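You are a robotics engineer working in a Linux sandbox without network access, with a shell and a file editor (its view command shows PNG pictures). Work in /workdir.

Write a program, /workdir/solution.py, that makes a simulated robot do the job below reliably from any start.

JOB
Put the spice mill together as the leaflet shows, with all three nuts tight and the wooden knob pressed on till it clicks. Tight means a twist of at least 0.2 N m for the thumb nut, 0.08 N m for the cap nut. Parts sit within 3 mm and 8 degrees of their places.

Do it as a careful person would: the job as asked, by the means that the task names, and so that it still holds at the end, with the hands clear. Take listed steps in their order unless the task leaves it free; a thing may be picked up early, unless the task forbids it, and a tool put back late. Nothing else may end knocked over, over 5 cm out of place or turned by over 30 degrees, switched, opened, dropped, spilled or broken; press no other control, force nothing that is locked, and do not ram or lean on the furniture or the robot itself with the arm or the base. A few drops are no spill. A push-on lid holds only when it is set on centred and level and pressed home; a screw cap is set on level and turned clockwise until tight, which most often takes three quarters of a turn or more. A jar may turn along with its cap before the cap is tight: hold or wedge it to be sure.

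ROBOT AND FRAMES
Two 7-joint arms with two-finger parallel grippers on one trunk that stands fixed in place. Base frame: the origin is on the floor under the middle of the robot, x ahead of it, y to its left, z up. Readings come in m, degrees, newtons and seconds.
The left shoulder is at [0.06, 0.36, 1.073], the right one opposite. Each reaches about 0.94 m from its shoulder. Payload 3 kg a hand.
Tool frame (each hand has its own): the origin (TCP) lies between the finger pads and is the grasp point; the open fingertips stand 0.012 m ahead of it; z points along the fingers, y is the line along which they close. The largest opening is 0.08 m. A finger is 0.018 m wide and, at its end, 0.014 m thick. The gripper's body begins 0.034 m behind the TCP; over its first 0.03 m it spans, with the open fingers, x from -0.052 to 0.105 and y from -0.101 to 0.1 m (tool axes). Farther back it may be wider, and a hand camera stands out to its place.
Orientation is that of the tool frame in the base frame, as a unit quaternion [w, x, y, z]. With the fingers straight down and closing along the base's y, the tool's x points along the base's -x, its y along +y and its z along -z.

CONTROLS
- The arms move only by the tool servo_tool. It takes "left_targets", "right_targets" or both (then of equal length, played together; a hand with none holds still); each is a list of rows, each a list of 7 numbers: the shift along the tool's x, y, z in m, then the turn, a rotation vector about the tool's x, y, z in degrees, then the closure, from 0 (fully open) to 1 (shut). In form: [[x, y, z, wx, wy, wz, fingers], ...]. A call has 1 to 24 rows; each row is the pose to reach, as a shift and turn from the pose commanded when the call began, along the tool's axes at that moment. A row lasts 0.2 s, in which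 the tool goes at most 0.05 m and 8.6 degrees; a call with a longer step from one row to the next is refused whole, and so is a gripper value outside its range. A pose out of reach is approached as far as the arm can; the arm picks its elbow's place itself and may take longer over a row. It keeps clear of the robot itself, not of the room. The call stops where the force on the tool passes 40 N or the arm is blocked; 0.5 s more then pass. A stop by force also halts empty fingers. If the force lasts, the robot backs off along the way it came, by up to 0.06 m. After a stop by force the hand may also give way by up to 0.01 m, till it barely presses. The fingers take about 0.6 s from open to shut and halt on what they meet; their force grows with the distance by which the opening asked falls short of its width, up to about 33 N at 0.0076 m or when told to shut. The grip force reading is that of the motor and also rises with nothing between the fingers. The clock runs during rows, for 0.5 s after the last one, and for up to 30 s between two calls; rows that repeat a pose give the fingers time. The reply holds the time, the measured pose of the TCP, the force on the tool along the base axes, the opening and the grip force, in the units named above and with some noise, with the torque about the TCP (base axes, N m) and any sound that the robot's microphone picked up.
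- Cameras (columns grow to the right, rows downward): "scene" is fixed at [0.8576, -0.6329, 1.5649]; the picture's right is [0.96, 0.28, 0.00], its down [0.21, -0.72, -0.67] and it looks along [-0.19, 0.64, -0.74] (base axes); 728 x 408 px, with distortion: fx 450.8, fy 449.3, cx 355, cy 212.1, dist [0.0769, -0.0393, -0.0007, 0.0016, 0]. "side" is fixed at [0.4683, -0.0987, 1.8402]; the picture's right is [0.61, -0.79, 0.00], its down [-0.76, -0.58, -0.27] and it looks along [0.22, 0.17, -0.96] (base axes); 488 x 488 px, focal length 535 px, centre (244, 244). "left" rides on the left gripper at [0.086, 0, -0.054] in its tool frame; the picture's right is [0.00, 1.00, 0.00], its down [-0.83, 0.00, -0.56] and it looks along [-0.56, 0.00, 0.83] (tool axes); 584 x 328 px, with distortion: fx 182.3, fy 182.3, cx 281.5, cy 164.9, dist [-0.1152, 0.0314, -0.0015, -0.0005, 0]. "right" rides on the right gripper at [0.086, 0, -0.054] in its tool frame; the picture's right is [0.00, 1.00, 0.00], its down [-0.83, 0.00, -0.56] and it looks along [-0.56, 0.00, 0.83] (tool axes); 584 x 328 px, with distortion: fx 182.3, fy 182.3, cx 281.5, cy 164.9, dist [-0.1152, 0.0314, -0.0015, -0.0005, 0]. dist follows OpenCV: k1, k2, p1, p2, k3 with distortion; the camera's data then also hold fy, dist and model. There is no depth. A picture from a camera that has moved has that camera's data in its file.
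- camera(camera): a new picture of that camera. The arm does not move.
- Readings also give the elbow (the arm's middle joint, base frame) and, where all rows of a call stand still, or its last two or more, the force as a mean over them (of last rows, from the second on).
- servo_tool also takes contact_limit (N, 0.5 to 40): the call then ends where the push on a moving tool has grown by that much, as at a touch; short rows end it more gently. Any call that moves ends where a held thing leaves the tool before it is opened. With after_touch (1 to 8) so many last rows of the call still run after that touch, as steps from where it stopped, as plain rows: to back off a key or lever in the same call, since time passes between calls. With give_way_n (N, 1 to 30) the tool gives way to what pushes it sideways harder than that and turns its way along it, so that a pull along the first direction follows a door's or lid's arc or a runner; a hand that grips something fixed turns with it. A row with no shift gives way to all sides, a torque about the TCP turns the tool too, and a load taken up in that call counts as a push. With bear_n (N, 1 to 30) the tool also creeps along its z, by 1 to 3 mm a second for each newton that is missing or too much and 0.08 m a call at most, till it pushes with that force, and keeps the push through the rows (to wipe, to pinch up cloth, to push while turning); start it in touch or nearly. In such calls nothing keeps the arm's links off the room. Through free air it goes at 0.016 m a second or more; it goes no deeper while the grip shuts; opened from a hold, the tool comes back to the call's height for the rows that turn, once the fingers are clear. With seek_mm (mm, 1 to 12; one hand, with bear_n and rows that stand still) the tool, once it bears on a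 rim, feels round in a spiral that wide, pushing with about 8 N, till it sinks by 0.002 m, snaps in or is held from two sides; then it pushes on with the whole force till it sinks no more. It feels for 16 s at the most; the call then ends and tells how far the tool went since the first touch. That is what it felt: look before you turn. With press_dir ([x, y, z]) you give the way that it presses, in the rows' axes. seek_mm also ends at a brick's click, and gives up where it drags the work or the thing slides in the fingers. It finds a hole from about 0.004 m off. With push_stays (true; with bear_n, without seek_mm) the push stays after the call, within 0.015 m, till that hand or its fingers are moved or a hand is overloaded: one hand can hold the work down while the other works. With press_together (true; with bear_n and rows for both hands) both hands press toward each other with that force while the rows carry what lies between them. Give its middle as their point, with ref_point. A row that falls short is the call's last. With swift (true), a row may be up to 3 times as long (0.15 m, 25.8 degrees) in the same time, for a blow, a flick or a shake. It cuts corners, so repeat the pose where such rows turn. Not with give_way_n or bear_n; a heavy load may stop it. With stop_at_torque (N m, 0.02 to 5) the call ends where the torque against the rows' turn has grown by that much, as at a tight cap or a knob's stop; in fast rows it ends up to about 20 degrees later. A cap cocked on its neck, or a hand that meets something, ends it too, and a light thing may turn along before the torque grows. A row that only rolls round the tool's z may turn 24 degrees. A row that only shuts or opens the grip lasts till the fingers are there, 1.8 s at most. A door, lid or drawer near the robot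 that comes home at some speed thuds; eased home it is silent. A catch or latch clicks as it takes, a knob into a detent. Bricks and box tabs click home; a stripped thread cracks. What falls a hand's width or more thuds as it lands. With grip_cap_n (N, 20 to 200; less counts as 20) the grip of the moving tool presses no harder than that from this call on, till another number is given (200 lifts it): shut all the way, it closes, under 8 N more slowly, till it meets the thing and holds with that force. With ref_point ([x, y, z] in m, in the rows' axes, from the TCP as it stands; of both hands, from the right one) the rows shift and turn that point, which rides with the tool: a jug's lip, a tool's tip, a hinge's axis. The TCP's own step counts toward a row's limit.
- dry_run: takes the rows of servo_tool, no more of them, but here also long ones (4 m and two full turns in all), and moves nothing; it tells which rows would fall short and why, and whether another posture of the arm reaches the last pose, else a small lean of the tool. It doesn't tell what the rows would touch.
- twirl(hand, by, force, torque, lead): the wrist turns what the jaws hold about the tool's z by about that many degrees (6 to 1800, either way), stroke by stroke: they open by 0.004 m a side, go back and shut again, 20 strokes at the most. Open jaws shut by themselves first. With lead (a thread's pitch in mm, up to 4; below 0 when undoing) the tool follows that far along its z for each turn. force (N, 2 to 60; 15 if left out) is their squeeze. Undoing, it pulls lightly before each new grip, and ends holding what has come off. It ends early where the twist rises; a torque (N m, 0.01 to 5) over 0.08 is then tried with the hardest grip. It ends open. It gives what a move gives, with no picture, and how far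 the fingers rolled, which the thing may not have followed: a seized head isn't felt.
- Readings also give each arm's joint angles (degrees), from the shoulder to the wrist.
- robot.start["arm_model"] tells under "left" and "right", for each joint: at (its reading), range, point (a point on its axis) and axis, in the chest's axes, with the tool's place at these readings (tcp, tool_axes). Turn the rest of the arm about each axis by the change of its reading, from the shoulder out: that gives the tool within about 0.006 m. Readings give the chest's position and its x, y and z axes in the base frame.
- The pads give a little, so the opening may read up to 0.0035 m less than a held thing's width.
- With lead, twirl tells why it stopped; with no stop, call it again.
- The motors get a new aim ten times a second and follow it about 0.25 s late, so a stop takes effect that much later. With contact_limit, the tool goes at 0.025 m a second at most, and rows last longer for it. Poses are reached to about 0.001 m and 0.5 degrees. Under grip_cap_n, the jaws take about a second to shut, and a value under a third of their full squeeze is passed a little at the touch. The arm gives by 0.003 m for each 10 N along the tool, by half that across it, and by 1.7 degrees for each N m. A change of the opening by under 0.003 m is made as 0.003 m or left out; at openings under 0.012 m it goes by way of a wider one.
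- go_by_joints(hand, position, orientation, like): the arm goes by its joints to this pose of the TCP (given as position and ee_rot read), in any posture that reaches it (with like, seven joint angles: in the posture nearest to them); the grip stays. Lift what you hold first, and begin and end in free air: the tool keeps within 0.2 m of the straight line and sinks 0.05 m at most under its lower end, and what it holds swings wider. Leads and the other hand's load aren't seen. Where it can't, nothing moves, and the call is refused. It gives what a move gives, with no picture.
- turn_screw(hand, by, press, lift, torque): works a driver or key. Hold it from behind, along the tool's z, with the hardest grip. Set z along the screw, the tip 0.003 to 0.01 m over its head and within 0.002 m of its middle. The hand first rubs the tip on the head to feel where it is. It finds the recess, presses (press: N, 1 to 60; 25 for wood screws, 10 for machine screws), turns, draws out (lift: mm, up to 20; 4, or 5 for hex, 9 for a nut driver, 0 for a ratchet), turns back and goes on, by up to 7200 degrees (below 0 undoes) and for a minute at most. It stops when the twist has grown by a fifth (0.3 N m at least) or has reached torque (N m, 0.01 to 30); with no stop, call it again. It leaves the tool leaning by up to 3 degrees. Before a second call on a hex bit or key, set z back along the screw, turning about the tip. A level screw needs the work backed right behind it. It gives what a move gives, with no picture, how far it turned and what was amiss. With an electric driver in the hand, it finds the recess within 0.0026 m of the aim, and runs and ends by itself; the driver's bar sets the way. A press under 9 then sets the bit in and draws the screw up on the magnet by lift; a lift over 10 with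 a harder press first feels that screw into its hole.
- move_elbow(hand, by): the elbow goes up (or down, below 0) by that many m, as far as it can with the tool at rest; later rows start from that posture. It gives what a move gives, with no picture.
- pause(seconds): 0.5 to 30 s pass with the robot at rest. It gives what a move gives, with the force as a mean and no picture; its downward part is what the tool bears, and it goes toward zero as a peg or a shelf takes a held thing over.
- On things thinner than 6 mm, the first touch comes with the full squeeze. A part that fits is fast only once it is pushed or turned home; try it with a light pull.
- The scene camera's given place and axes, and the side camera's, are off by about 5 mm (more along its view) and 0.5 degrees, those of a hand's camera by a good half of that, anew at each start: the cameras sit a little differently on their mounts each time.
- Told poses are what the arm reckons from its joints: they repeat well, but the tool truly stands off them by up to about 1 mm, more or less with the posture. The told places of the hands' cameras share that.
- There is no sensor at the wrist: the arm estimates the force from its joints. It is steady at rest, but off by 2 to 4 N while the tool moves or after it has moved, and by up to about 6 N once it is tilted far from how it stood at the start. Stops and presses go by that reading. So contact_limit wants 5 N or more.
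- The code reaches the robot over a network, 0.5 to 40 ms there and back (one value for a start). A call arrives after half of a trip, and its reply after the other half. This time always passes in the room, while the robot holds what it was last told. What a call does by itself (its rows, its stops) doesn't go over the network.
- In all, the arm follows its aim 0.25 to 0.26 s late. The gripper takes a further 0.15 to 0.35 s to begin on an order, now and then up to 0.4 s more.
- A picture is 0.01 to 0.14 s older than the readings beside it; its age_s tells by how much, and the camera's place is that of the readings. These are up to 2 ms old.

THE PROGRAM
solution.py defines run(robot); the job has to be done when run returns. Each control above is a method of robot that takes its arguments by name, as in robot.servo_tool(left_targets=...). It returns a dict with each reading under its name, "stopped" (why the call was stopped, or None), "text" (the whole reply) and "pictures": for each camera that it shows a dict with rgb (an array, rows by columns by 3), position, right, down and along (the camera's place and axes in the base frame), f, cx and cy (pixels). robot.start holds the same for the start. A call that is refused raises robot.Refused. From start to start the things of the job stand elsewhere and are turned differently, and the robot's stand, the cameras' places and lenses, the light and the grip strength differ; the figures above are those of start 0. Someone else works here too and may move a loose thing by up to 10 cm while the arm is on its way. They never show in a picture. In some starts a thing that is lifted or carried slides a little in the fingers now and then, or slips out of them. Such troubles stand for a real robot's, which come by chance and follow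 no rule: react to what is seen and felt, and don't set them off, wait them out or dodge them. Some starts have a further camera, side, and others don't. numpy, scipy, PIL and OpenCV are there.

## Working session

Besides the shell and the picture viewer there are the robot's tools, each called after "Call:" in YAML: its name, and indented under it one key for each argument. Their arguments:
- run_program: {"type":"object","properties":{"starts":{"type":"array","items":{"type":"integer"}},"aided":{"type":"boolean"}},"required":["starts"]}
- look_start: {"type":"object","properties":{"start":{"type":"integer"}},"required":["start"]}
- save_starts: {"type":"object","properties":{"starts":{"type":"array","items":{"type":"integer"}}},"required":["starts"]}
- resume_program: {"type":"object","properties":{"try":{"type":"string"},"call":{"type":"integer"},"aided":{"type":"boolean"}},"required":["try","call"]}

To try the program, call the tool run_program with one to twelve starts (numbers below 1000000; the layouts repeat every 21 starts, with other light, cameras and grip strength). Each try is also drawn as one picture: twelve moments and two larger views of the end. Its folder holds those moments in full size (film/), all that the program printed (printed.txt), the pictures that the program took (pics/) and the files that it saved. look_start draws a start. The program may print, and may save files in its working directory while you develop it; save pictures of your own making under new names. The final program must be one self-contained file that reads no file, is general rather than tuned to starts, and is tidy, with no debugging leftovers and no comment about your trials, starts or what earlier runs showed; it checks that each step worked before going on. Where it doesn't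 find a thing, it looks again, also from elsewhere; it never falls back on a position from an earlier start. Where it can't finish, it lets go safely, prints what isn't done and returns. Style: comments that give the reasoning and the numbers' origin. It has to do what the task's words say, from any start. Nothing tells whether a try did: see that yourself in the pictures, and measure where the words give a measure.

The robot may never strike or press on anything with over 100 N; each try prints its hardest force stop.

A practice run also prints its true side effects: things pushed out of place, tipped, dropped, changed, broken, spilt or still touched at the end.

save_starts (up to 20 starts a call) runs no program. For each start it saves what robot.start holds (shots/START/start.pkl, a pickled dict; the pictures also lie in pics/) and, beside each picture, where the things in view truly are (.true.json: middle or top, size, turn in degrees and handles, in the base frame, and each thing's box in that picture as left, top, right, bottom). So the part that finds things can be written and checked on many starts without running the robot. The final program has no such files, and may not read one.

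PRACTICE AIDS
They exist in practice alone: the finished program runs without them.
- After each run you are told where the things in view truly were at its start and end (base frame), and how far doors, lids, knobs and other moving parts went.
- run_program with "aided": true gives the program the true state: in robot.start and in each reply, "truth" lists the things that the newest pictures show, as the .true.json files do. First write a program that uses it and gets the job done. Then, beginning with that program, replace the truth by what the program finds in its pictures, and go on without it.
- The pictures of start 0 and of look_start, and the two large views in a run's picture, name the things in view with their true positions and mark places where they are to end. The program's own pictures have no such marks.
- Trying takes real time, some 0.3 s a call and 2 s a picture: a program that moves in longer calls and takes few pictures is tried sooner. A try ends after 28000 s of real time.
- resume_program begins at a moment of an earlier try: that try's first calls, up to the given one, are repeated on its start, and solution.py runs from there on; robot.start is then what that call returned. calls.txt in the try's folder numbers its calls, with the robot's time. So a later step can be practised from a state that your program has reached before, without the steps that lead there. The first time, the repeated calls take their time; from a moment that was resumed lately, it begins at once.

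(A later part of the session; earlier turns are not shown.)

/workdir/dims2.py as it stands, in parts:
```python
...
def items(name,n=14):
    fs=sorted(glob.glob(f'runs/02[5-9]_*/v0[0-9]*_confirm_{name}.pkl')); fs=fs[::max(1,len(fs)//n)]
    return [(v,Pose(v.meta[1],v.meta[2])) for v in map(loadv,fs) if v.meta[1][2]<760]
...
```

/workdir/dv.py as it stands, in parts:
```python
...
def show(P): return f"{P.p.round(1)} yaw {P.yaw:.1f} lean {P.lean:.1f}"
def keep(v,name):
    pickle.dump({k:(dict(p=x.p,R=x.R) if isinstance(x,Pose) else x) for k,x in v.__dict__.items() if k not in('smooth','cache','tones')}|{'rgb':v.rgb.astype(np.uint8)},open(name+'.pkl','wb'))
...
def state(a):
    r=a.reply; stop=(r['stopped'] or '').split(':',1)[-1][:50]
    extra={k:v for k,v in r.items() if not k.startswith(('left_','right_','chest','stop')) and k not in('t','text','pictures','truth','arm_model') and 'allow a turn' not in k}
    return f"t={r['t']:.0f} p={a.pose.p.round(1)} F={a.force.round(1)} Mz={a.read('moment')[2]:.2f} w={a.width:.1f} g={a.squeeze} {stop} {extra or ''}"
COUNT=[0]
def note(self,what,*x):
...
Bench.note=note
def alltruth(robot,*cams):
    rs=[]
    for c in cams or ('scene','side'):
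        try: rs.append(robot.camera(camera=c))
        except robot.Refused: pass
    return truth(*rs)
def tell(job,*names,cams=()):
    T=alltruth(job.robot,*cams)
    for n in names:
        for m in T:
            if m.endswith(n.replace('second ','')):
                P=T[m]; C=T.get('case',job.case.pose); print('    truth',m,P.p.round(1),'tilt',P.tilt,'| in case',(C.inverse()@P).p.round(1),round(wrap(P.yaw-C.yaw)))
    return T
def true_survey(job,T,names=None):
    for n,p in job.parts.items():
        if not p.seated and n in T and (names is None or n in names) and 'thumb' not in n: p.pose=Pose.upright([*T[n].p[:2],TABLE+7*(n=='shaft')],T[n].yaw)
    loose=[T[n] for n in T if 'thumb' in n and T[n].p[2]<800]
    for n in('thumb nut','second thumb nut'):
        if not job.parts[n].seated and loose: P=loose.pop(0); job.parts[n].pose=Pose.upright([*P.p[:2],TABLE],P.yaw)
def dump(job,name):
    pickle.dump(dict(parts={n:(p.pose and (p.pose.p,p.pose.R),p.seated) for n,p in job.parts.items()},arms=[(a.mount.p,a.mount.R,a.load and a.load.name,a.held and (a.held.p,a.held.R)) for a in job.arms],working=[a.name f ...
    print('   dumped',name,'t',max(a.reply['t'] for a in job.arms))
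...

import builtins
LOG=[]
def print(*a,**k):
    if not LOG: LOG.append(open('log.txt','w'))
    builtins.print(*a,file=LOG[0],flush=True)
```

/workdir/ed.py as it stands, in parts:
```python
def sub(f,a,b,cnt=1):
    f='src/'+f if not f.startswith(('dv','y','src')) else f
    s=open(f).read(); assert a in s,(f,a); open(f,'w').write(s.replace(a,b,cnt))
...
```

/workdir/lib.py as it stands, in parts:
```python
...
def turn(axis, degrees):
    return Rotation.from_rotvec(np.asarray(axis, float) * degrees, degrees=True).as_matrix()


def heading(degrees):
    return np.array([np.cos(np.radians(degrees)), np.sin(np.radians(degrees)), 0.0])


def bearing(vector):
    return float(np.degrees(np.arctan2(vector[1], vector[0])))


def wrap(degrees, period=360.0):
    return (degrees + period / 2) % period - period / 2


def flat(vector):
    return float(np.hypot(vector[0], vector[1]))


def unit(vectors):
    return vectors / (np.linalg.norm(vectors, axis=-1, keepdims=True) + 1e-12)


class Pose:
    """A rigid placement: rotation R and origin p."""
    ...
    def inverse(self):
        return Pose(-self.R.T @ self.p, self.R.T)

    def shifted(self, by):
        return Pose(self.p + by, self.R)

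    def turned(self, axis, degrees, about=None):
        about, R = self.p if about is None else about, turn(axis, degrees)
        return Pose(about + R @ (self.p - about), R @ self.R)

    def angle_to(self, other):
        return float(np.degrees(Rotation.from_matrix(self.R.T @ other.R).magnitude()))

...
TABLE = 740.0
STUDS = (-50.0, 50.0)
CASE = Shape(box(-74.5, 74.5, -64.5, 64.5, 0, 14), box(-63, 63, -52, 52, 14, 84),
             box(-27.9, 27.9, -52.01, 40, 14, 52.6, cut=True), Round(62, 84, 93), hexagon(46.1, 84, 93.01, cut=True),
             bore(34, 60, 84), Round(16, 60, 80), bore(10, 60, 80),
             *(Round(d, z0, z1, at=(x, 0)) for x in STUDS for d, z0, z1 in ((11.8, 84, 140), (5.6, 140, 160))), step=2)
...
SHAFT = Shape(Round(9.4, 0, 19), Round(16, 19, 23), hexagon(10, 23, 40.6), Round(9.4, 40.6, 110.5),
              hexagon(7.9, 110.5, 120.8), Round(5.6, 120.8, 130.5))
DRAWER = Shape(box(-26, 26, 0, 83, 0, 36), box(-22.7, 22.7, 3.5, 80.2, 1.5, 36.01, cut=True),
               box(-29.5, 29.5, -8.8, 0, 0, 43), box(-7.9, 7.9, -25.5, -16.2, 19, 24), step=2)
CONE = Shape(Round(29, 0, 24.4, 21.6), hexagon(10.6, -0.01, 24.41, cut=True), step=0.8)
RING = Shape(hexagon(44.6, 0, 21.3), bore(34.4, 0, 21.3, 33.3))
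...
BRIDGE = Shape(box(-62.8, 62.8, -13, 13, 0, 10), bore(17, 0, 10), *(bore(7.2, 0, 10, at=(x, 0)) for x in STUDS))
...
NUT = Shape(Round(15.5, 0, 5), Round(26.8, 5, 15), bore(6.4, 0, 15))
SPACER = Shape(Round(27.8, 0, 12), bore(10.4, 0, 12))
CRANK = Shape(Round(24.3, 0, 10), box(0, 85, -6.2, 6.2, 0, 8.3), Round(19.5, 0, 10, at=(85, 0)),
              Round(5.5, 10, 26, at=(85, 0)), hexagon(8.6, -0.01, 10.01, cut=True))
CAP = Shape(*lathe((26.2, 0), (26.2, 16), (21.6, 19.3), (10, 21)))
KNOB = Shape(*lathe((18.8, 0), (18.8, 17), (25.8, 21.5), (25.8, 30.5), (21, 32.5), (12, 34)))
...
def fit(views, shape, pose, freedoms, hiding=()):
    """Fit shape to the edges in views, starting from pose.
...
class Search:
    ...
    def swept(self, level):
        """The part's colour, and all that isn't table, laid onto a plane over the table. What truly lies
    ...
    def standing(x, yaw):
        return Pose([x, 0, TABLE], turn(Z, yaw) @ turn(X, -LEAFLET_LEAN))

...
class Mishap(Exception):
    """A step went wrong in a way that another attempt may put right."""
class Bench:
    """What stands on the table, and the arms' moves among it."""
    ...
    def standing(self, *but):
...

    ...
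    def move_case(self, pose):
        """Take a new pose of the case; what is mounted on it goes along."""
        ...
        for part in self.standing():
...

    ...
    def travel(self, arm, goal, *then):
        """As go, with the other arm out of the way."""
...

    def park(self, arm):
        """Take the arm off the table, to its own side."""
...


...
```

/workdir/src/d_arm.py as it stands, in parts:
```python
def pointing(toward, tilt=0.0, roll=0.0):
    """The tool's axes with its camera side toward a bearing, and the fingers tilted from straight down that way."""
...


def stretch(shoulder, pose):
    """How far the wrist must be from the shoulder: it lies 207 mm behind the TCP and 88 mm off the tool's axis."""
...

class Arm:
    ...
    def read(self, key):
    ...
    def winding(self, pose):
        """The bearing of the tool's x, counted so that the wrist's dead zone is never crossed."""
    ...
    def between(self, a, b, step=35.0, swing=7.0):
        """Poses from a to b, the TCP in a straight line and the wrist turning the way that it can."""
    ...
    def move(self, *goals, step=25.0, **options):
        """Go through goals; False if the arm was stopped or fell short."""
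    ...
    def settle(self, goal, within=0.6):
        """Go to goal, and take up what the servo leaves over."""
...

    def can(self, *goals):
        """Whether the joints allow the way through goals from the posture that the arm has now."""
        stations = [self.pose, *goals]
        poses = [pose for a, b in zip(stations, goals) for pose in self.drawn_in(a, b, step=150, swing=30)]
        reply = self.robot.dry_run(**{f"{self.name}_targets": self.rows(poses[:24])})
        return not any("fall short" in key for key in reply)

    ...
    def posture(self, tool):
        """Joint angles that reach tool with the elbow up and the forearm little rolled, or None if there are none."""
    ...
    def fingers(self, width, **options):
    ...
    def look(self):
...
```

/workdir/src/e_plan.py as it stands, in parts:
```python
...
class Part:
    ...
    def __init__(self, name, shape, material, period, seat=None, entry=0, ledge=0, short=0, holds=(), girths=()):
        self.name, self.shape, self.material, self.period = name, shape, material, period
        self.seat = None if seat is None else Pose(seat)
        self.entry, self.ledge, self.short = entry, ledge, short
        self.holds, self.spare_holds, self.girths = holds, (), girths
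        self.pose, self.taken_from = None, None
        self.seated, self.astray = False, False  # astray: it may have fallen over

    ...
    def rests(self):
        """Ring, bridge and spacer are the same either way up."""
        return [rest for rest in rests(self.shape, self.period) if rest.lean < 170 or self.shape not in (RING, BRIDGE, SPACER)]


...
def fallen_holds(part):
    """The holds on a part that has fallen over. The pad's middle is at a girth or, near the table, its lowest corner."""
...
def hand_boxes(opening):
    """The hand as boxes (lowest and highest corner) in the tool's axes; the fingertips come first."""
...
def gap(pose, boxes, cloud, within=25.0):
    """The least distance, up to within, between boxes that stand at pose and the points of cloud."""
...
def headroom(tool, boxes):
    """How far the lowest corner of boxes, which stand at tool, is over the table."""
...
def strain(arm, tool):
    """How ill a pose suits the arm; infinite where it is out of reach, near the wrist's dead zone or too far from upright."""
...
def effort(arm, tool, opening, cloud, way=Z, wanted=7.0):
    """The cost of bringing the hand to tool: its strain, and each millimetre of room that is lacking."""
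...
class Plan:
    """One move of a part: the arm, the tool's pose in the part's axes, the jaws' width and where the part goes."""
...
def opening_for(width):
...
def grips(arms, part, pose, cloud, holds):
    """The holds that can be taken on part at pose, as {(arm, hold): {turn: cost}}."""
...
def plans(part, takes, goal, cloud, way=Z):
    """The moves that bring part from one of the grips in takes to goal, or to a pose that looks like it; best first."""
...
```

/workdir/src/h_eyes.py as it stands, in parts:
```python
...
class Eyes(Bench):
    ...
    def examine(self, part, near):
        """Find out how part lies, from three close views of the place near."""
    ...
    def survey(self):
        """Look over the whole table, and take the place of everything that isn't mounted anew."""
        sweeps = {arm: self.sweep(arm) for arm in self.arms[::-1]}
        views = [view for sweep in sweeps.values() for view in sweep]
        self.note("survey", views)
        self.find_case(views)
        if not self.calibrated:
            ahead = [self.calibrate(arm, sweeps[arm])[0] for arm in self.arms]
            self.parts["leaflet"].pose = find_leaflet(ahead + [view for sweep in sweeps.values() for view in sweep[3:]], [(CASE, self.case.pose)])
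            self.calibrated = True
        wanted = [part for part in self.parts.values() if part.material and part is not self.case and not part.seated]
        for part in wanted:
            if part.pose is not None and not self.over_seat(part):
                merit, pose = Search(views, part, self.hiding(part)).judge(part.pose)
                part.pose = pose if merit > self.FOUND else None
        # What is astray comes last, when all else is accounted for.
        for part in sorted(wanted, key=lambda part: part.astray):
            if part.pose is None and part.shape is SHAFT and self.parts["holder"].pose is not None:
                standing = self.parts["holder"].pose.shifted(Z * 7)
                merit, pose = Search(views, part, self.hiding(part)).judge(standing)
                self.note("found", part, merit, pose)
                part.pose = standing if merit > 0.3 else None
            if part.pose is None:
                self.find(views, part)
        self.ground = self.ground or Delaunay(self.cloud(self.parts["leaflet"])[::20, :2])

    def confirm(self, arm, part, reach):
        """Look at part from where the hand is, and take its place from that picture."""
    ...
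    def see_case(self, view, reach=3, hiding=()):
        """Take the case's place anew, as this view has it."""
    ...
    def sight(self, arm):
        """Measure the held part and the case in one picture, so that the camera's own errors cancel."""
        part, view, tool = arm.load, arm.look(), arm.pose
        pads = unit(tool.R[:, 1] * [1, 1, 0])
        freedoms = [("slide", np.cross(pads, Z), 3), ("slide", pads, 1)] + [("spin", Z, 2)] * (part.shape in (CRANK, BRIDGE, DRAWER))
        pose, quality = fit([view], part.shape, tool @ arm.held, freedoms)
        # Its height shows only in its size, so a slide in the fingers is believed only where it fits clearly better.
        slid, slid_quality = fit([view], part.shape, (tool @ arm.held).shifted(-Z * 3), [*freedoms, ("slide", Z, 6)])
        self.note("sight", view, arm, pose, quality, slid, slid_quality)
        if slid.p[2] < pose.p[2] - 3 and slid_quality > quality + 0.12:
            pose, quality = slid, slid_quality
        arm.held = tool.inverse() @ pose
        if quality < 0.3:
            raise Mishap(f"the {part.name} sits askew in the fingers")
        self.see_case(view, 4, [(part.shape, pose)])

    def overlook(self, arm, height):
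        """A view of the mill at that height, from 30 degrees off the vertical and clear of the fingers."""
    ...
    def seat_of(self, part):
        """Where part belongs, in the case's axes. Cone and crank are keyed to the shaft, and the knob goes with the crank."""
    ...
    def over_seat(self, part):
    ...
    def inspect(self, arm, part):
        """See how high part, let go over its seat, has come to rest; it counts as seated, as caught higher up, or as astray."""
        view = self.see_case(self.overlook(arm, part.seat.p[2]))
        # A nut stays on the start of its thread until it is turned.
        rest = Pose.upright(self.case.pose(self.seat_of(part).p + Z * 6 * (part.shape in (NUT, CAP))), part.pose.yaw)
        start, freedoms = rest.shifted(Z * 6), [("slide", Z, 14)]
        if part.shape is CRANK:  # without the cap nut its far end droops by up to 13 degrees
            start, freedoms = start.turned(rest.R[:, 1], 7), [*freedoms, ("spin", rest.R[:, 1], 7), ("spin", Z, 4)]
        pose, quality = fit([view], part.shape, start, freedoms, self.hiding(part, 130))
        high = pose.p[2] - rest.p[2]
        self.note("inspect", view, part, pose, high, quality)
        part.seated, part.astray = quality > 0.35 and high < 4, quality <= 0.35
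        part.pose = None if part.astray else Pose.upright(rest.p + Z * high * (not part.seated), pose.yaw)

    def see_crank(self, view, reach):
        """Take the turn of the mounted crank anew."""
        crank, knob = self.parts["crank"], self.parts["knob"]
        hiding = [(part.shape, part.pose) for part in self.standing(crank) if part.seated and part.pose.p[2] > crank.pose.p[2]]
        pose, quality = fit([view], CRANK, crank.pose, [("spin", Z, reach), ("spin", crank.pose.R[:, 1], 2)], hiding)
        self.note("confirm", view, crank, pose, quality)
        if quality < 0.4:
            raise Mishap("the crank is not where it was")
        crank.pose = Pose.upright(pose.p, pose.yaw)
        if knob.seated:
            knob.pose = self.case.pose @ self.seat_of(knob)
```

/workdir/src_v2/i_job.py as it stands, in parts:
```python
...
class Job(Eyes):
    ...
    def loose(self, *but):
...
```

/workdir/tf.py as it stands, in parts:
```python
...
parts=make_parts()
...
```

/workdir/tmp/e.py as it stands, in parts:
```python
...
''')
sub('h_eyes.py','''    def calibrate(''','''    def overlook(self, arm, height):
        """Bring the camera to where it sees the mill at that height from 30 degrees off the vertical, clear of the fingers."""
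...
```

```bash
cd /workdir && sed -n '/^plan knob/,$p' runs/028_start1/log.txt | cut -c1-200 | grep -v "truth case\|truth cap"; grep -h " g=" runs/02[5-8]_*/log.txt | grep "insert" | grep -o "g=[0-9]*" | sort | uniq -c; ls runs/028_start1; tail -30 runs/028_start1/printed.txt | cut -c1-600
```

```text
plan knob at [ 783. -222.  740.] yaw -109.0 lean 0.0: right cost 0.0 tilt 35 wind 1->15 goal [756.1 -12.1 922. ] yaw -94.7 lean 0.0 t=1539 J=[-28   0  21 115   0  65 -94]
  #115 confirm knob moved [0.9 0.5] 0.0 q 0.93
  #116 confirm knob moved [-0.4  0. ] 0.0 q 0.85
  #117 confirm knob moved [ 0.1 -0.3] 0.0 q 0.76
  #118 sight knob moved [-0.2  0.4  0. ] 0.0 q 0.76 | case [2.3 1.7 0. ] -0.5 q 0.94 w=24.6
  insert t=1572 p=[758.1 -11.  960.5] F=[-0.7  1.   1.3] Mz=-0.08 w=24.6 g=33.0  the force on the tool changed by as much as was a  knob 5.7 [0. 0. 0.] 0
  insert t=1577 p=[758.6 -10.7 960.6] F=[-1.   1.3  1.3] Mz=0.01 w=24.6 g=33.1  the force on the tool changed by as much as was a  knob 5.8 [0.78 0.45 0.  ] 0
  insert t=1583 p=[757.7 -10.3 960.5] F=[ 0.2 -0.9  1.8] Mz=0.05 w=24.6 g=33.0  the force on the tool changed by as much as was a  knob 5.7 [0.  0.9 0. ] 0
  insert t=1589 p=[756.7 -11.1 959.8] F=[ 0.7 -1.3  2.6] Mz=0.03 w=24.6 g=33.0  the force on the tool changed by as much as was a  knob 5.0 [-0.78  0.45  0.  ] 0
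  insert t=1594 p=[757.3 -11.9 950.5] F=[-0.7 -1.9  3.6] Mz=0.16 w=24.6 g=33.0   knob -4.3 [-0.78 -0.45  0.  ] 0
    truth knob [756. -12. 917.] tilt 2 | in case [ 85.2  -2.5 177. ] -3
    truth crank [764.4  73.8 903. ] tilt 6 | in case [ -0.8   1.3 163. ] -3
  press 1 None t=1596 p=[757.  -11.9 949.7] F=[-0.8 -2.4  4.2] Mz=0.21 w=24.6 g=33.2  
  press 2 None t=1599 p=[757.6 -12.1 949.2] F=[-0.8 -1.3  5.3] Mz=0.15 w=24.6 g=32.7  
  press 3 None t=1601 p=[758.  -12.3 948.1] F=[-0.4 -2.1  7.9] Mz=0.12 w=24.6 g=33.0  
    truth knob [757. -12. 915.] tilt 2 | in case [ 85.2  -1.5 175. ] -3
    truth crank [763.7  73.8 901. ] tilt 7 | in case [ -0.9   0.6 161. ] -2
  press 4 None t=1604 p=[757.4 -12.4 947.9] F=[ 2.1 -4.4 11.6] Mz=0.10 w=24.6 g=33.3  
  press 5 None t=1606 p=[757.5 -12.3 947.8] F=[ 0.4 -6.5 14.1] Mz=0.15 w=24.6 g=32.8  
  press 6 None t=1609 p=[757.7 -12.3 947.4] F=[ 0.  -7.4 18.5] Mz=0.15 w=24.6 g=33.1  
    truth knob [757. -12. 915.] tilt 3 | in case [ 85.2  -1.5 175. ] -3
    truth crank [763.7  73.8 901. ] tilt 7 | in case [ -0.9   0.6 161. ] -2
  press 7 snap t=1612 p=[756.9 -12.  943.9] F=[ 1.1 -8.5 18.7] Mz=0.14 w=24.8 g=32.7  
    truth knob [756. -11. 911.] tilt 4 | in case [ 84.3  -2.6 171. ] -3
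    truth crank [763.7  73.8 901. ] tilt 7 | in case [ -0.9   0.6 161. ] -2
    truth knob [756. -11. 920.] tilt 1 | in case [ 84.3  -2.6 180. ] -3
    truth crank [763.7  74.8 910. ] tilt 1 | in case [ -1.9   0.6 170. ] -2
  inspect knob [-0.4 -0.6  0. ] 0.94 off [0.  0.  4.1] 0.79 t=1620 p=[649.7  28.2 984.7] F=[ 1.6 -0.7  0.2] Mz=0.11 w=30.8 g=0.0  
    truth knob [756. -11. 920.] tilt 1 | in case [ 84.3  -2.6 180. ] -3
   dumped knob t 1620.2
  case [-2.12 -1.98  0.  ] 0.47 0.88
  #125 confirm crank moved [0. 0.] -0.2 q 0.62
    truth crank [763.7  74.8 910. ] tilt 1 | in case [ -1.9   0.6 170. ] -2
    truth knob [756. -11. 920.] tilt 1 | in case [ 84.3  -2.6 180. ] -3
      6 g=22
     12 g=23
      7 g=24
     15 g=32
     24 g=33
     21 g=35
     23 g=36
      1 g=37
      4 g=38
      8 g=39
      8 g=43
      9 g=44
bridge.state
bush.state
calls.txt
cap nut.state
cone.state
crank.state
drawer.state
film
film.png
hopper.state
ins_bridge.pkl
ins_bush.pkl
ins_cap nut.pkl
ins_cone.pkl
ins_crank.pkl
ins_drawer.pkl
ins_hopper.pkl
ins_knob.pkl
ins_ring.pkl
ins_second thumb nut.pkl
ins_shaft.pkl
ins_spacer.pkl
ins_thumb nut.pkl
knob.state
log.txt
pics
printed.txt
ring.state
second thumb nut.state
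shaft.state
solution.py
spacer.state
thumb nut.state
v004_confirm_crank.pkl
v005_confirm_crank.pkl
v006_confirm_crank.pkl
v008_confirm_drawer.pkl
v009_confirm_drawer.pkl
v010_confirm_drawer.pkl
v011_sight_drawer.pkl
v016_confirm_shaft.pkl
v017_confirm_shaft.pkl
v018_confirm_shaft.pkl
v019_sight_shaft.pkl
v022_confirm_cone.pkl
v023_confirm_cone.pkl
v024_confirm_cone.pkl
v025_sight_cone.pkl
v028_confirm_ring.pkl
v029_confirm_ring.pkl
v030_confirm_ring.pkl
v031_sight_ring.pkl
v038_confirm_hopper.pkl
v039_confirm_hopper.pkl
v040_confirm_hopper.pkl
v041_sight_hopper.pkl
v046_confirm_bridge.pkl
v047_confirm_bridge.pkl
v048_confirm_bridge.pkl
v049_sight_bridge.pkl
v052_confirm_bush.pkl
v053_confirm_bush.pkl
v054_confirm_bush.pkl
v055_sight_bush.pkl
v062_confirm_thumb nut.pkl
v063_confirm_thumb nut.pkl
v064_confirm_thumb nut.pkl
v065_sight_thumb nut.pkl
v068_confirm_second thumb nut.pkl
v069_confirm_second thumb nut.pkl
v070_confirm_second thumb nut.pkl
v071_sight_second thumb nut.pkl
v074_confirm_second thumb nut.pkl
v083_confirm_thumb nut.pkl
v092_confirm_spacer.pkl
v093_confirm_spacer.pkl
v094_confirm_spacer.pkl
v095_sight_spacer.pkl
v098_confirm_crank.pkl
v099_confirm_crank.pkl
v100_confirm_crank.pkl
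v101_sight_crank.pkl
v104_confirm_cap nut.pkl
v105_confirm_cap nut.pkl
v106_confirm_cap nut.pkl
v107_sight_cap nut.pkl
v111_confirm_cap nut.pkl
v113_confirm_crank.pkl
v115_confirm_knob.pkl
v116_confirm_knob.pkl
v117_confirm_knob.pkl
v118_sight_knob.pkl
v125_confirm_crank.pkl
[]
```

```bash
cd /workdir && rm src/i_job.py && cat > src/i_hands.py <<'EOF'


class Hands(Eyes):
    """Taking parts up and setting them down."""

    keep_clear = np.zeros((0, 3))  # points where nothing may be set down

    def takes(self, part, *ignoring, spare=False):
        holds = fallen_holds(part) if part.tipped else [*part.holds, *(part.spare_holds if spare else ())]
        return grips(self.arms, part, part.pose, self.cloud(part, *ignoring), holds)

    def feasible(self, options, pose):
        """The first of the plans in options, for a part at pose, that the arm's joints allow."""
        for plan in options[:40:4]:
            if all(plan.arm.posture(place @ plan.grip) is not None for place in (pose, plan.goal)):
                return plan
        return None

    def free_spots(self, part, keep_clear):
        """Places on the table where part can be set down with room round it, the best first."""
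        spots = np.array([(x, y, TABLE) for x in range(630, 800, 20) for y in range(-320, 381, 20)], float)
        spots = spots[self.ground.find_simplex(spots[:, :2]) >= 0]
        size = np.linalg.norm((part.shape.high - part.shape.low)[:2 + part.tipped])
        free = cKDTree(np.vstack([self.cloud(part), keep_clear])[:, :2]).query(spots[:, :2])[0] - size / 2
        merit = np.minimum(free, 50) - 0.05 * np.linalg.norm(spots - part.pose.p, axis=1)
        chosen = []
        for index in np.argsort(-merit):
            if free[index] > 5 and all(flat(spots[index] - spot) > 50 for spot in chosen):
                chosen.append(spots[index])
        return chosen

    def staging(self, part, keep_clear, seat, way):
        """A plan that sets part down at a free spot, if seat is given at one from which it can be brought there."""
        cloud, takes = self.cloud(part), self.takes(part, spare=True)
        middle = (part.shape.low + part.shape.high) / 2 * [1, 1, 0]
        spins = sorted(range(0, part.period, 20), key=lambda spin: abs(wrap(spin, part.period)))
        for spot in self.free_spots(part, keep_clear):
            options = []
            for spin in spins if part.period > 90 else [0]:
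                goal = Pose.upright(spot, part.pose.yaw + spin) @ Pose(-middle)
                first = plans(part, takes, goal, cloud)
                if first:
                    second = plans(part, grips(self.arms, part, goal, cloud, part.holds), seat, cloud, way) if seat else []
                    if second or not seat:
                        options.append((first[0].cost + (second[0].cost if seat else 0), first, second, goal))
            for _, first, second, goal in sorted(options, key=lambda option: option[0])[:3]:
                plan = self.feasible(first, part.pose)
                if plan and (not seat or self.feasible(second, goal)):
                    return plan
        return None

    def righting(self, part, keep_clear):
        """A plan that turns a fallen part about the line of the pinch. The hand tilts through 82 degrees at most, so what
        lies upside down is first laid on its side, and best with its foot away from the robot."""
        turnings = []
        for ((arm, hold), costs), rest in itertools.product(self.takes(part).items(), part.rests):
            ups = np.array([rest.R[2] @ turn(Z, spin) * sign for spin in range(0, 360, part.period) for sign in (1, -1)[:1 + part.reversible]])
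            nearness, tilt = max(((ups @ hold.tool.R @ pointing(0, tilt)[2]).max(), tilt) for tilt in range(-30, 53, 2))
            amiss = np.degrees(np.arccos(min(nearness, 1)))
            place = Pose(R=pointing(0, tilt)) @ hold.tool.inverse()
            place = place.shifted(-place(part.shape.middle) * [1, 1, 0] - Z * place(part.shape.points)[:, 2].min())
            # Where the fingers would meet the table first, the part is let go a few millimetres over it.
            lift = max(0, 2 - headroom((place @ hold.tool).shifted(Z * TABLE), hand_boxes(hold.width)))
            if amiss < 20 and lift < 9:
                stage = int(rest.lean > 12) + int(rest.lean > 135)
                turnings.append((costs[0] + 30 * stage + amiss / 3 + lift, stage, arm, hold, place.shifted(Z * lift)))
        cloud, spots, options = self.cloud(part), self.free_spots(part, keep_clear)[:3], []
        for cost, stage, arm, hold, place in sorted(turnings, key=lambda turning: turning[0])[:8]:
            for goal in (Pose.upright(spot, yaw) @ place for spot in spots for yaw in range(0, 360, 30)):
                inward = abs(wrap(bearing(-goal.R[:, 2]) - bearing(goal.p - arm.shoulder))) * (stage == 1)
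                options.append(Plan(cost + inward / 15 + effort(arm, goal @ hold.tool, hold.width + 6, cloud), arm, hold.tool, hold.width, goal))
        return self.feasible(sorted((plan for plan in options if plan.cost < np.inf), key=lambda plan: plan.cost), part.pose)

    def pick(self, part, plan):
        """Grasp part as plan says and lift it. False if it stands elsewhere than was thought, so that it needs a new plan."""
        arm, thought = plan.arm, part.pose
        arm.fingers(opening_for(plan.width))
        self.travel(arm, (part.pose @ plan.grip).shifted(Z * 48), part.pose @ plan.grip)
        self.confirm(arm, part, 8)
        if flat(part.pose.p - thought.p) > 4 or part.pose.angle_to(thought) > 8:
            return False
        for height in (22, 0):
            if not arm.move((part.pose @ plan.grip).shifted(Z * height), step=5, contact_limit=7):
                raise Mishap(f"the fingers did not get down to the {part.name}")
            self.confirm(arm, part, 1.5)
        arm.settle(part.pose @ plan.grip)
        arm.fingers(0)
        self.note("grasped", arm, plan.width)
        if arm.empty or abs(arm.width - plan.width) > (5 if part.tipped else 2.5):
            raise Mishap(f"the fingers did not get the {part.name}")
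        if not self.over_seat(part):
            part.taken_from = part.pose
        # The pads have drawn the part to their middle.
        held = arm.pose.inverse() @ part.pose
        arm.load, arm.held, part.pose = part, held.shifted(Y * (plan.grip.inverse().p[1] - held.p[1])), None
        if not arm.move(arm.pose.shifted(Z * 25), step=5, contact_limit=10):
            raise Mishap(f"the {part.name} was held up or lost")
        return True

    def lower(self, arm, tool, beyond=2.5):
        """Go down to tool until something bears the part; returns how far over tool that was."""
        for _ in range(4):
            before = arm.pose.p[2]
            arm.move(tool.shifted(-Z * beyond), step=4, contact_limit=6)
            if arm.empty:
                raise Mishap(f"the {arm.load.name} was lost")
            # The force reading wanders by a few newtons, so a stop counts only if the hand then gets no farther.
            if arm.pose.p[2] < tool.p[2] + 1 or arm.pose.p[2] > before - 0.6:
                break
        return arm.pose.p[2] - tool.p[2]

    def release(self, arm, way=Z, by=50):
        """Open the jaws a little and draw the hand away."""
        part, arm.load = arm.load, None
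        part.pose = arm.pose @ arm.held
        arm.fingers(arm.width + 6)
        if not arm.withdraw(way * by):
            raise Mishap(f"the hand caught on something as it left the {part.name}")

    def set_down(self, arm, goal):
        """Let the held part go on the table, at goal."""
        part, tool = arm.load, goal @ arm.held.inverse()
        self.travel(arm, tool.shifted(Z * 30), tool)
        self.lower(arm, tool, 1.0)
        self.release(arm)
        part.pose = part.pose.shifted(Z * (goal.p[2] - part.pose.p[2]))

    def set_aside(self, part, keep_clear, seat=None, way=Z):
        """Move part to a free spot, away from the points of keep_clear. If it has fallen over, turn it toward upright."""
        for _ in range(4):
            tipped = part.tipped
            plan = self.righting(part, keep_clear) if tipped else self.staging(part, keep_clear, seat, way)
            self.note("plan", part, plan)
            if plan is None:
                break
            if self.pick(part, plan):
                self.set_down(plan.arm, plan.goal)
                if tipped:
                    self.examine(part, part.pose(part.shape.middle))
                else:
                    part.pose = Pose.upright(part.pose.p, part.pose.yaw)
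                return
        raise Mishap(f"the {part.name} could not be moved")

    def clear_way(self, swept, *but):
        """Set aside the loose parts that stand within 4 mm of the points of swept."""
        tree = cKDTree(swept)
        for part in self.loose(*but, self.parts["shaft"]):
            if tree.query(part.pose(part.shape.skin))[0].min() < 4:
                self.set_aside(part, swept)

    def rake(self, bar):
        """The bridge can be pinched only from the side or from above, where the arm's reach is short.
        Fingers that point outward reach farther: they go down behind it and draw it nearer."""
        out = bar.pose.R[:, 1] * np.sign(bar.pose.R[0, 1])
        fixed = self.cloud(*self.loose())
        pull = next((d for d in range(10, 150, 10) if grips(self.arms, bar, bar.pose.shifted(-out * d), fixed, bar.holds)), 140) + 10
        skin = bar.pose(BRIDGE.skin)
        self.clear_way(np.vstack([skin - out * d for d in range(0, pull + 22, 4)]), bar)
        cloud, options = self.cloud(bar), []
        for arm, tilt, along in itertools.product(self.arms, (25, 35, 45), (0, -12, 12)):
            # The fingertips' lowest corners run 2 mm over the table, and their backs meet the bar's upper edge.
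            sin, cos = np.sin(np.radians(tilt)), np.cos(np.radians(tilt))
            touch = Pose(bar.pose(X * along) + out * (13 + 8 * sin / cos + 9 * cos - 12 * sin) + Z * (2 + 9 * sin + 12 * cos), pointing(bearing(out), tilt))
            cost = max(effort(arm, touch.shifted(out * d), 60, cloud) for d in (8, -pull / 2, -pull))
            options.append((cost + tilt / 20 + abs(along) / 10, arm, bar.pose.inverse() @ touch))
        cost, arm, touch = min(options, key=lambda option: option[0])
        self.note("rake", arm, pull, cost)
        if cost == np.inf:
            raise Mishap("the bridge is out of reach")
        arm.fingers(60)
        self.travel(arm, (bar.pose @ touch).shifted(out * 8 + Z * 45))
        self.confirm(arm, bar, 8)
        touch = bar.pose @ touch
        done = arm.move(touch.shifted(out * 8), touch.shifted(-out * pull), step=5, contact_limit=10)
        bar.pose = bar.pose.shifted(out * min(0, (arm.pose.p - touch.p) @ out))
        arm.move(arm.pose.shifted(out * 4), arm.pose.shifted(out * 4 + Z * 45))
        if not done:
            raise Mishap("the bridge could not be drawn nearer")
        self.confirm(arm, bar, 8)

    def make_room(self, part):
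        """Move the neighbour that keeps the hand from part, or draw part nearer."""
        neighbours = sorted(self.loose(part, self.parts["shaft"]), key=lambda other: flat(other.pose.p - part.pose.p))[:3]
        for group in (*itertools.combinations(neighbours, 1), *itertools.combinations(neighbours, 2)):
            if self.takes(part, *group):
                return self.set_aside(group[0], part.pose(part.shape.skin))
        if part.shape is not BRIDGE:
            raise Mishap(f"no hand can get at the {part.name}")
        self.rake(part)

    def fetch(self, part, seat, way=Z):
        """Get part into a hand, held so that it can go to seat; returns the plan."""
        for _ in range(12):
            if part.pose is None:
                raise Mishap(f"the {part.name} was not found")
            # The shaft can't stand by itself, so if it has fallen it goes straight from the table to its seat.
            takes = self.takes(part) if part.shape is SHAFT or not part.tipped else {}
            plan = self.feasible(plans(part, takes, seat, self.cloud(part), way), part.pose)
            self.note("plan", part, plan)
            if plan:
                if self.pick(part, plan):
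                    return plan
            elif self.takes(part, spare=True) and (part.tipped or part.shape is not SHAFT):
                self.set_aside(part, self.keep_clear, seat, way)
            else:
                self.make_room(part)
        raise Mishap(f"the {part.name} could not be taken")
EOF
cat > src/j_job.py <<'EOF'


def spiral(step, rings):
    """Offsets round a point, nearest first."""
    return [heading(360 * (k + 0.5 * ring) / (6 * ring)) * step * ring for ring in range(1, rings + 1) for k in range(6 * ring)]


class Job(Hands):
    """The steps of the leaflet."""

    def draw_case(self):
        """Nuts are turned by the upright left hand, which reaches 795 mm from its shoulder. While a stud stands farther off,
        slide the case nearer by the wall beside the drawer's slot: pulled higher up, it would tip."""
        def reach(shift):
            hovers = self.case.pose([[STUDS[0], 0, 216], [STUDS[1], 0, 216], [0, 0, 248]])
            return max(stretch(self.arms[0].shoulder, Pose(point + shift, pointing(0))) for point in hovers)

        for _ in range(3):
            if reach(0) < 714:
                return
            case, holder = self.case.pose, cKDTree(self.cloud(self.case, *self.loose()))
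            plate, front, out = case(CASE.skin[CASE.skin[:, 2] < 30]), case @ Pose([0, -52, 14]), -case.R[:, 1]
            shifts = (heading(way) * by for by in range(6, 130, 3) for way in (160, 170, 150, 180, 190, 200))
            shift = next((shift for shift in shifts if reach(shift) < 709 and holder.query(plate + shift)[0].min() > 5), None)
            if shift is None:
                break
            self.clear_way(np.vstack([*(plate + shift * share for share in (0.3, 0.6, 1, 1.3)),
                                      *(front.shifted(shift * share + out * 110)(DRAWER.skin) for share in (0, 1))]))
            # At these tilts the fingers get so far into the slot, under its upper edge.
            pinch = [Pose([x, depth - 52, 30.7], pointing(90, tilt)) for x in (-45.4, 45.4) for tilt, depth in ((55, 8), (50, 6), (45, 3))]
            cloud = self.cloud(self.case)
            _, arm, grip = min(((max(effort(arm, (case @ grip).shifted(by), 56, cloud, out) for by in (0, shift)), arm, grip)
                                for arm in self.arms for grip in pinch if gap(grip, hand_boxes(56)[8:], CASE.skin) > 4), key=lambda option: option[0])
            self.note("draw", arm, shift, _, grip)
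            arm.fingers(56)
            self.travel(arm, (case @ grip).shifted(out * 45 + Z * 20), case @ grip, (case @ grip).shifted(shift + out * 45))
            self.see_case(arm.look())
            grip = self.case.pose @ grip
            if arm.move(grip.shifted(out * 30), grip, step=5, contact_limit=7):
                # The case takes about 14 N to slide, and lags by the arm's give.
                arm.fingers(0)
                arm.move(grip.shifted(shift + 5 * unit(shift)), step=3, contact_limit=35)
                arm.fingers(56)
                self.note("drawn", arm, shift, arm.pose.p - grip.p)
                self.move_case(self.case.pose.shifted((arm.pose.p - grip.p) * [1, 1, 0] - 2 * unit(shift)))
            arm.withdraw(out * 30)
            arm.withdraw(out * 15 + Z * 20)
            self.see_case(self.overlook(arm, 60), 12)
        if reach(0) >= 714:
            raise Mishap("the case stands too far off")

    def feel_in(self, arm, goal):
        """Lower the held part to goal. Where it catches, try again a little to the side or, if it is keyed, turned."""
        part = arm.load
        tool = goal.shifted(Z * part.short) @ arm.held.inverse()
        lift = 13 if part.shape is KNOB else 2  # the crank's end springs back up
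        over, lowest, trials = part.entry + 2 - part.short - lift, np.inf, [(np.zeros(3), 0)]
        for _ in range(45):
            offset, spin = trials.pop(0)
            aim = tool.turned(Z, spin, goal.p).shifted(offset)
            arm.settle(aim.shifted(Z * (over + lift)), 0.5)
            over = self.lower(arm, aim)
            self.note("insert", arm, part, over + part.short, offset, spin)
            if over < 0.6 * (part.ledge - part.short):
                return
            if over < lowest - 3:
                # The fits leave half a millimetre all round, which steps of 0.9 mm can't miss.
                keyed = part.shape in (CONE, CRANK) and over + part.short < part.ledge + 6
                lowest, trials = over, [(offset, spin + by) for by in (10, -10, 20, -20, 30) if keyed] + [(offset + by, spin) for by in spiral(0.9, 3)]
            arm.move(arm.pose.shifted(Z * lift))
            if not trials:
                break
        raise Mishap(f"the {part.name} does not go onto its place")

    def mount(self, part):
        """Bring part down the shaft, a stud or the crank's pin to its seat."""
        if part.seated:
            return
        goal = self.case.pose @ self.seat_of(part)
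        if part.shape is CRANK:
            goal = min((goal.turned(Z, spin) for spin in (0, -60, 60)), key=lambda goal: abs(wrap(goal.yaw - self.fence_bearing(goal))))
        plan = self.fetch(part, goal)
        arm, spin = plan.arm, plan.goal.yaw - (self.case.pose @ self.seat_of(part)).yaw
        tool = plan.goal @ arm.held.inverse()
        self.travel(arm, tool.shifted(Z * (part.entry + 8)), tool)
        view = self.sight(arm)
        if part.shape is KNOB:
            arm.heard = ""
            self.see_crank(view, 3, [(KNOB, arm.pose @ arm.held)])
        self.feel_in(arm, (self.case.pose @ self.seat_of(part)).turned(Z, spin))
        self.release(arm)
        self.inspect(arm, part)
        if not part.seated:
            raise Mishap(f"the {part.name} is not down on its place")
        if part.shape is CONE:
            self.parts["shaft"].pose = Pose.upright(self.parts["shaft"].pose.p, part.pose.yaw)

    def slide_in(self, drawer):
        """Slide the drawer most of the way into its slot."""
        def tool(across, out, up, tip=0):
            return self.case.pose @ drawer.seat.shifted([across, -out, up]).turned(X, tip) @ arm.held.inverse()

        case = self.case.pose
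        self.keep_clear = np.vstack([(case @ drawer.seat.shifted(-Y * out))(DRAWER.skin) for out in (120, 92, 52)])
        self.clear_way(self.keep_clear, drawer)
        arm = self.fetch(drawer, case @ drawer.seat.shifted(-Y * 14), -case.R[:, 1]).arm
        self.keep_clear = np.zeros((0, 3))
        self.travel(arm, tool(0, 90, 12), tool(0, 90, 0), tool(0, 0, 0))
        self.sight(arm)
        # The slot is hardly 1.5 mm higher than the drawer, so its far end, tipped down by a degree, rides in on the base plate.
        for across, up in ((0, 0), (0.9, 0), (-0.9, 0), (0, -1), (0, 1), (1.8, 0), (-1.8, 0), (1, -1), (-1, -1), (1, 1), (-1, 1), (0, 2), (0, -2)):
            arm.settle(tool(across, 86, up + 0.8, -1), 0.5)
            entered = arm.move(tool(across, 72, up + 0.8, -1), step=2.5, contact_limit=6)
            self.note("slide", arm, drawer, entered, across, up)
            if arm.empty:
                raise Mishap("the drawer was lost")
            # The fingers stand 10 mm ahead of the drawer's front panel, so they let go 14 mm out.
            for _ in range(3 * entered):
                if arm.move(tool(across, 14, up + 0.2), step=4, contact_limit=7):
                    break
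            self.note("slid", arm, drawer, (self.case.pose @ drawer.seat).inverse()((arm.pose @ arm.held).p))
            if flat(arm.pose.p - tool(across, 14, 0).p) < 20:
                drawer.seated = True
                return self.release(arm, -case.R[:, 1], 40)
        arm.move(tool(0, 90, 2), step=4, contact_limit=10)
        raise Mishap("the drawer does not go into its slot")

    def push_home(self, drawer):
        """Push the drawer's front panel, on both sides of its knob, until the case stops it."""
        into, touch = self.case.pose.R[:, 1], drawer.seat @ Pose([0, -25.5, 36], pointing(90, 45))
        arm = min(self.arms, key=lambda arm: strain(arm, self.case.pose @ touch) + 5 * (arm not in self.working))
        arm.fingers(36)
        self.travel(arm, (self.case.pose @ touch).shifted(-into * 50), self.case.pose @ touch)
        self.see_case(arm.look())
        home = self.case.pose @ touch
        for _ in range(3):
            arm.move(home.shifted(into * 3), step=3, contact_limit=6)
            out = (home.p - arm.pose.p) @ into
            self.note("pushed", arm, drawer, out)
            arm.move(arm.pose.shifted(-into * 8))
            if out < 1.5:
                break
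        drawer.pose = (self.case.pose @ drawer.seat).shifted(-into * max(out, 0))
        arm.withdraw(-into * 20)
        if out > 2.5:
            raise Mishap("the drawer is not home")

    def over_nut(self, nut, toward, alone=True):
        """Bring the upright left hand's open fingers round nut, with the camera toward that bearing."""
        arm = self.arms[0]
        arm.fingers(36)
        tool = Pose(nut.pose([0, 0, 17]), pointing(toward))
        (self.travel if alone else self.go)(arm, tool.shifted(Z * 43), tool)
        self.see_case(arm.look())
        self.confirm(arm, nut, 2.5)
        tool = Pose(nut.pose([0, 0, 17]), tool.R)
        if not arm.move(tool, step=5, contact_limit=7):
            raise Mishap(f"the fingers did not get round the {nut.name}")
        arm.settle(tool, 0.4)
        return arm

    def run_down(self, arm, nut, least, stroke):
        """Turn nut down its thread, 6 turns of 1 mm, until the twist has twice in a row passed least (N m)."""
        upright, stops, begun = arm.pose.R, 0, nut.turned
        while stops < 2 or nut.turned < 1800:
            if stops > 3 or nut.turned > max(begun, 2160) + 2400:
                raise Mishap(f"the {nut.name} does not come tight")
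            # A third more than least is asked, and a tenth more if the grip or the crank's hexagon won't bear that.
            # While the nut runs freely a light squeeze does, which drags the mill about less.
            arm.reply = self.robot.twirl(hand=arm.name, by=float(np.clip(2050 - nut.turned, 90, stroke)), lead=1.0,
                                         force=15 if nut.turned < 2000 else 60, torque=least * (1.35 if nut.turned < 3300 else 1.1))
            self.note("twirl", arm, nut.turned)
            stops = stops + 1 if "torque asked" in str(arm.reply["stopped"]) else 0
            nut.turned += max(arm.reply.get("fingers rolled", 0), 10)
            nut.pose = Pose([*nut.pose.p[:2], TABLE + nut.seat.p[2] + max(6 - nut.turned / 360, 0)])
            arm.move(Pose(nut.pose([0, 0, 17]), upright), contact_limit=10)
        arm.withdraw(Z * 45)

    def tighten_thumb_nut(self, nut):
        self.run_down(self.over_nut(nut, bearing(nut.pose.p - self.arms[0].shoulder) + 130), nut, 0.2, 900)

    def fence_bearing(self, crank):
        """The way in which a crank at that pose should point for the right hand to get at its end."""
        return bearing(self.arms[1].shoulder - crank.p) + 50

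    def tighten_cap_nut(self, cap):
        """The shaft would turn along with the cap nut, so the right hand has the crank's end between its fingers.
        It comes from the side and low: until the cap nut is down, that end hangs by up to 19 mm."""
        right, crank = self.arms[1], self.parts["crank"]
        right.fingers(70)
        self.see_crank(self.see_case(self.overlook(right, crank.seat.p[2])), 15)
        easy = self.fence_bearing(crank.pose)
        fence = Pose.upright(crank.pose([85, 0, -2]), easy + np.clip(wrap(crank.pose.yaw - easy), -16, 16)) @ Pose(X * 5, pointing(0, -55))
        out = heading(fence.yaw)
        self.travel(right, fence.shifted(out * 25 + Z * 40), fence)
        if not right.move(fence, step=5, contact_limit=7):
            raise Mishap("the fingers did not get round the crank")
        right.fingers(26)
        self.note("fenced", right)
        self.working = list(self.arms)
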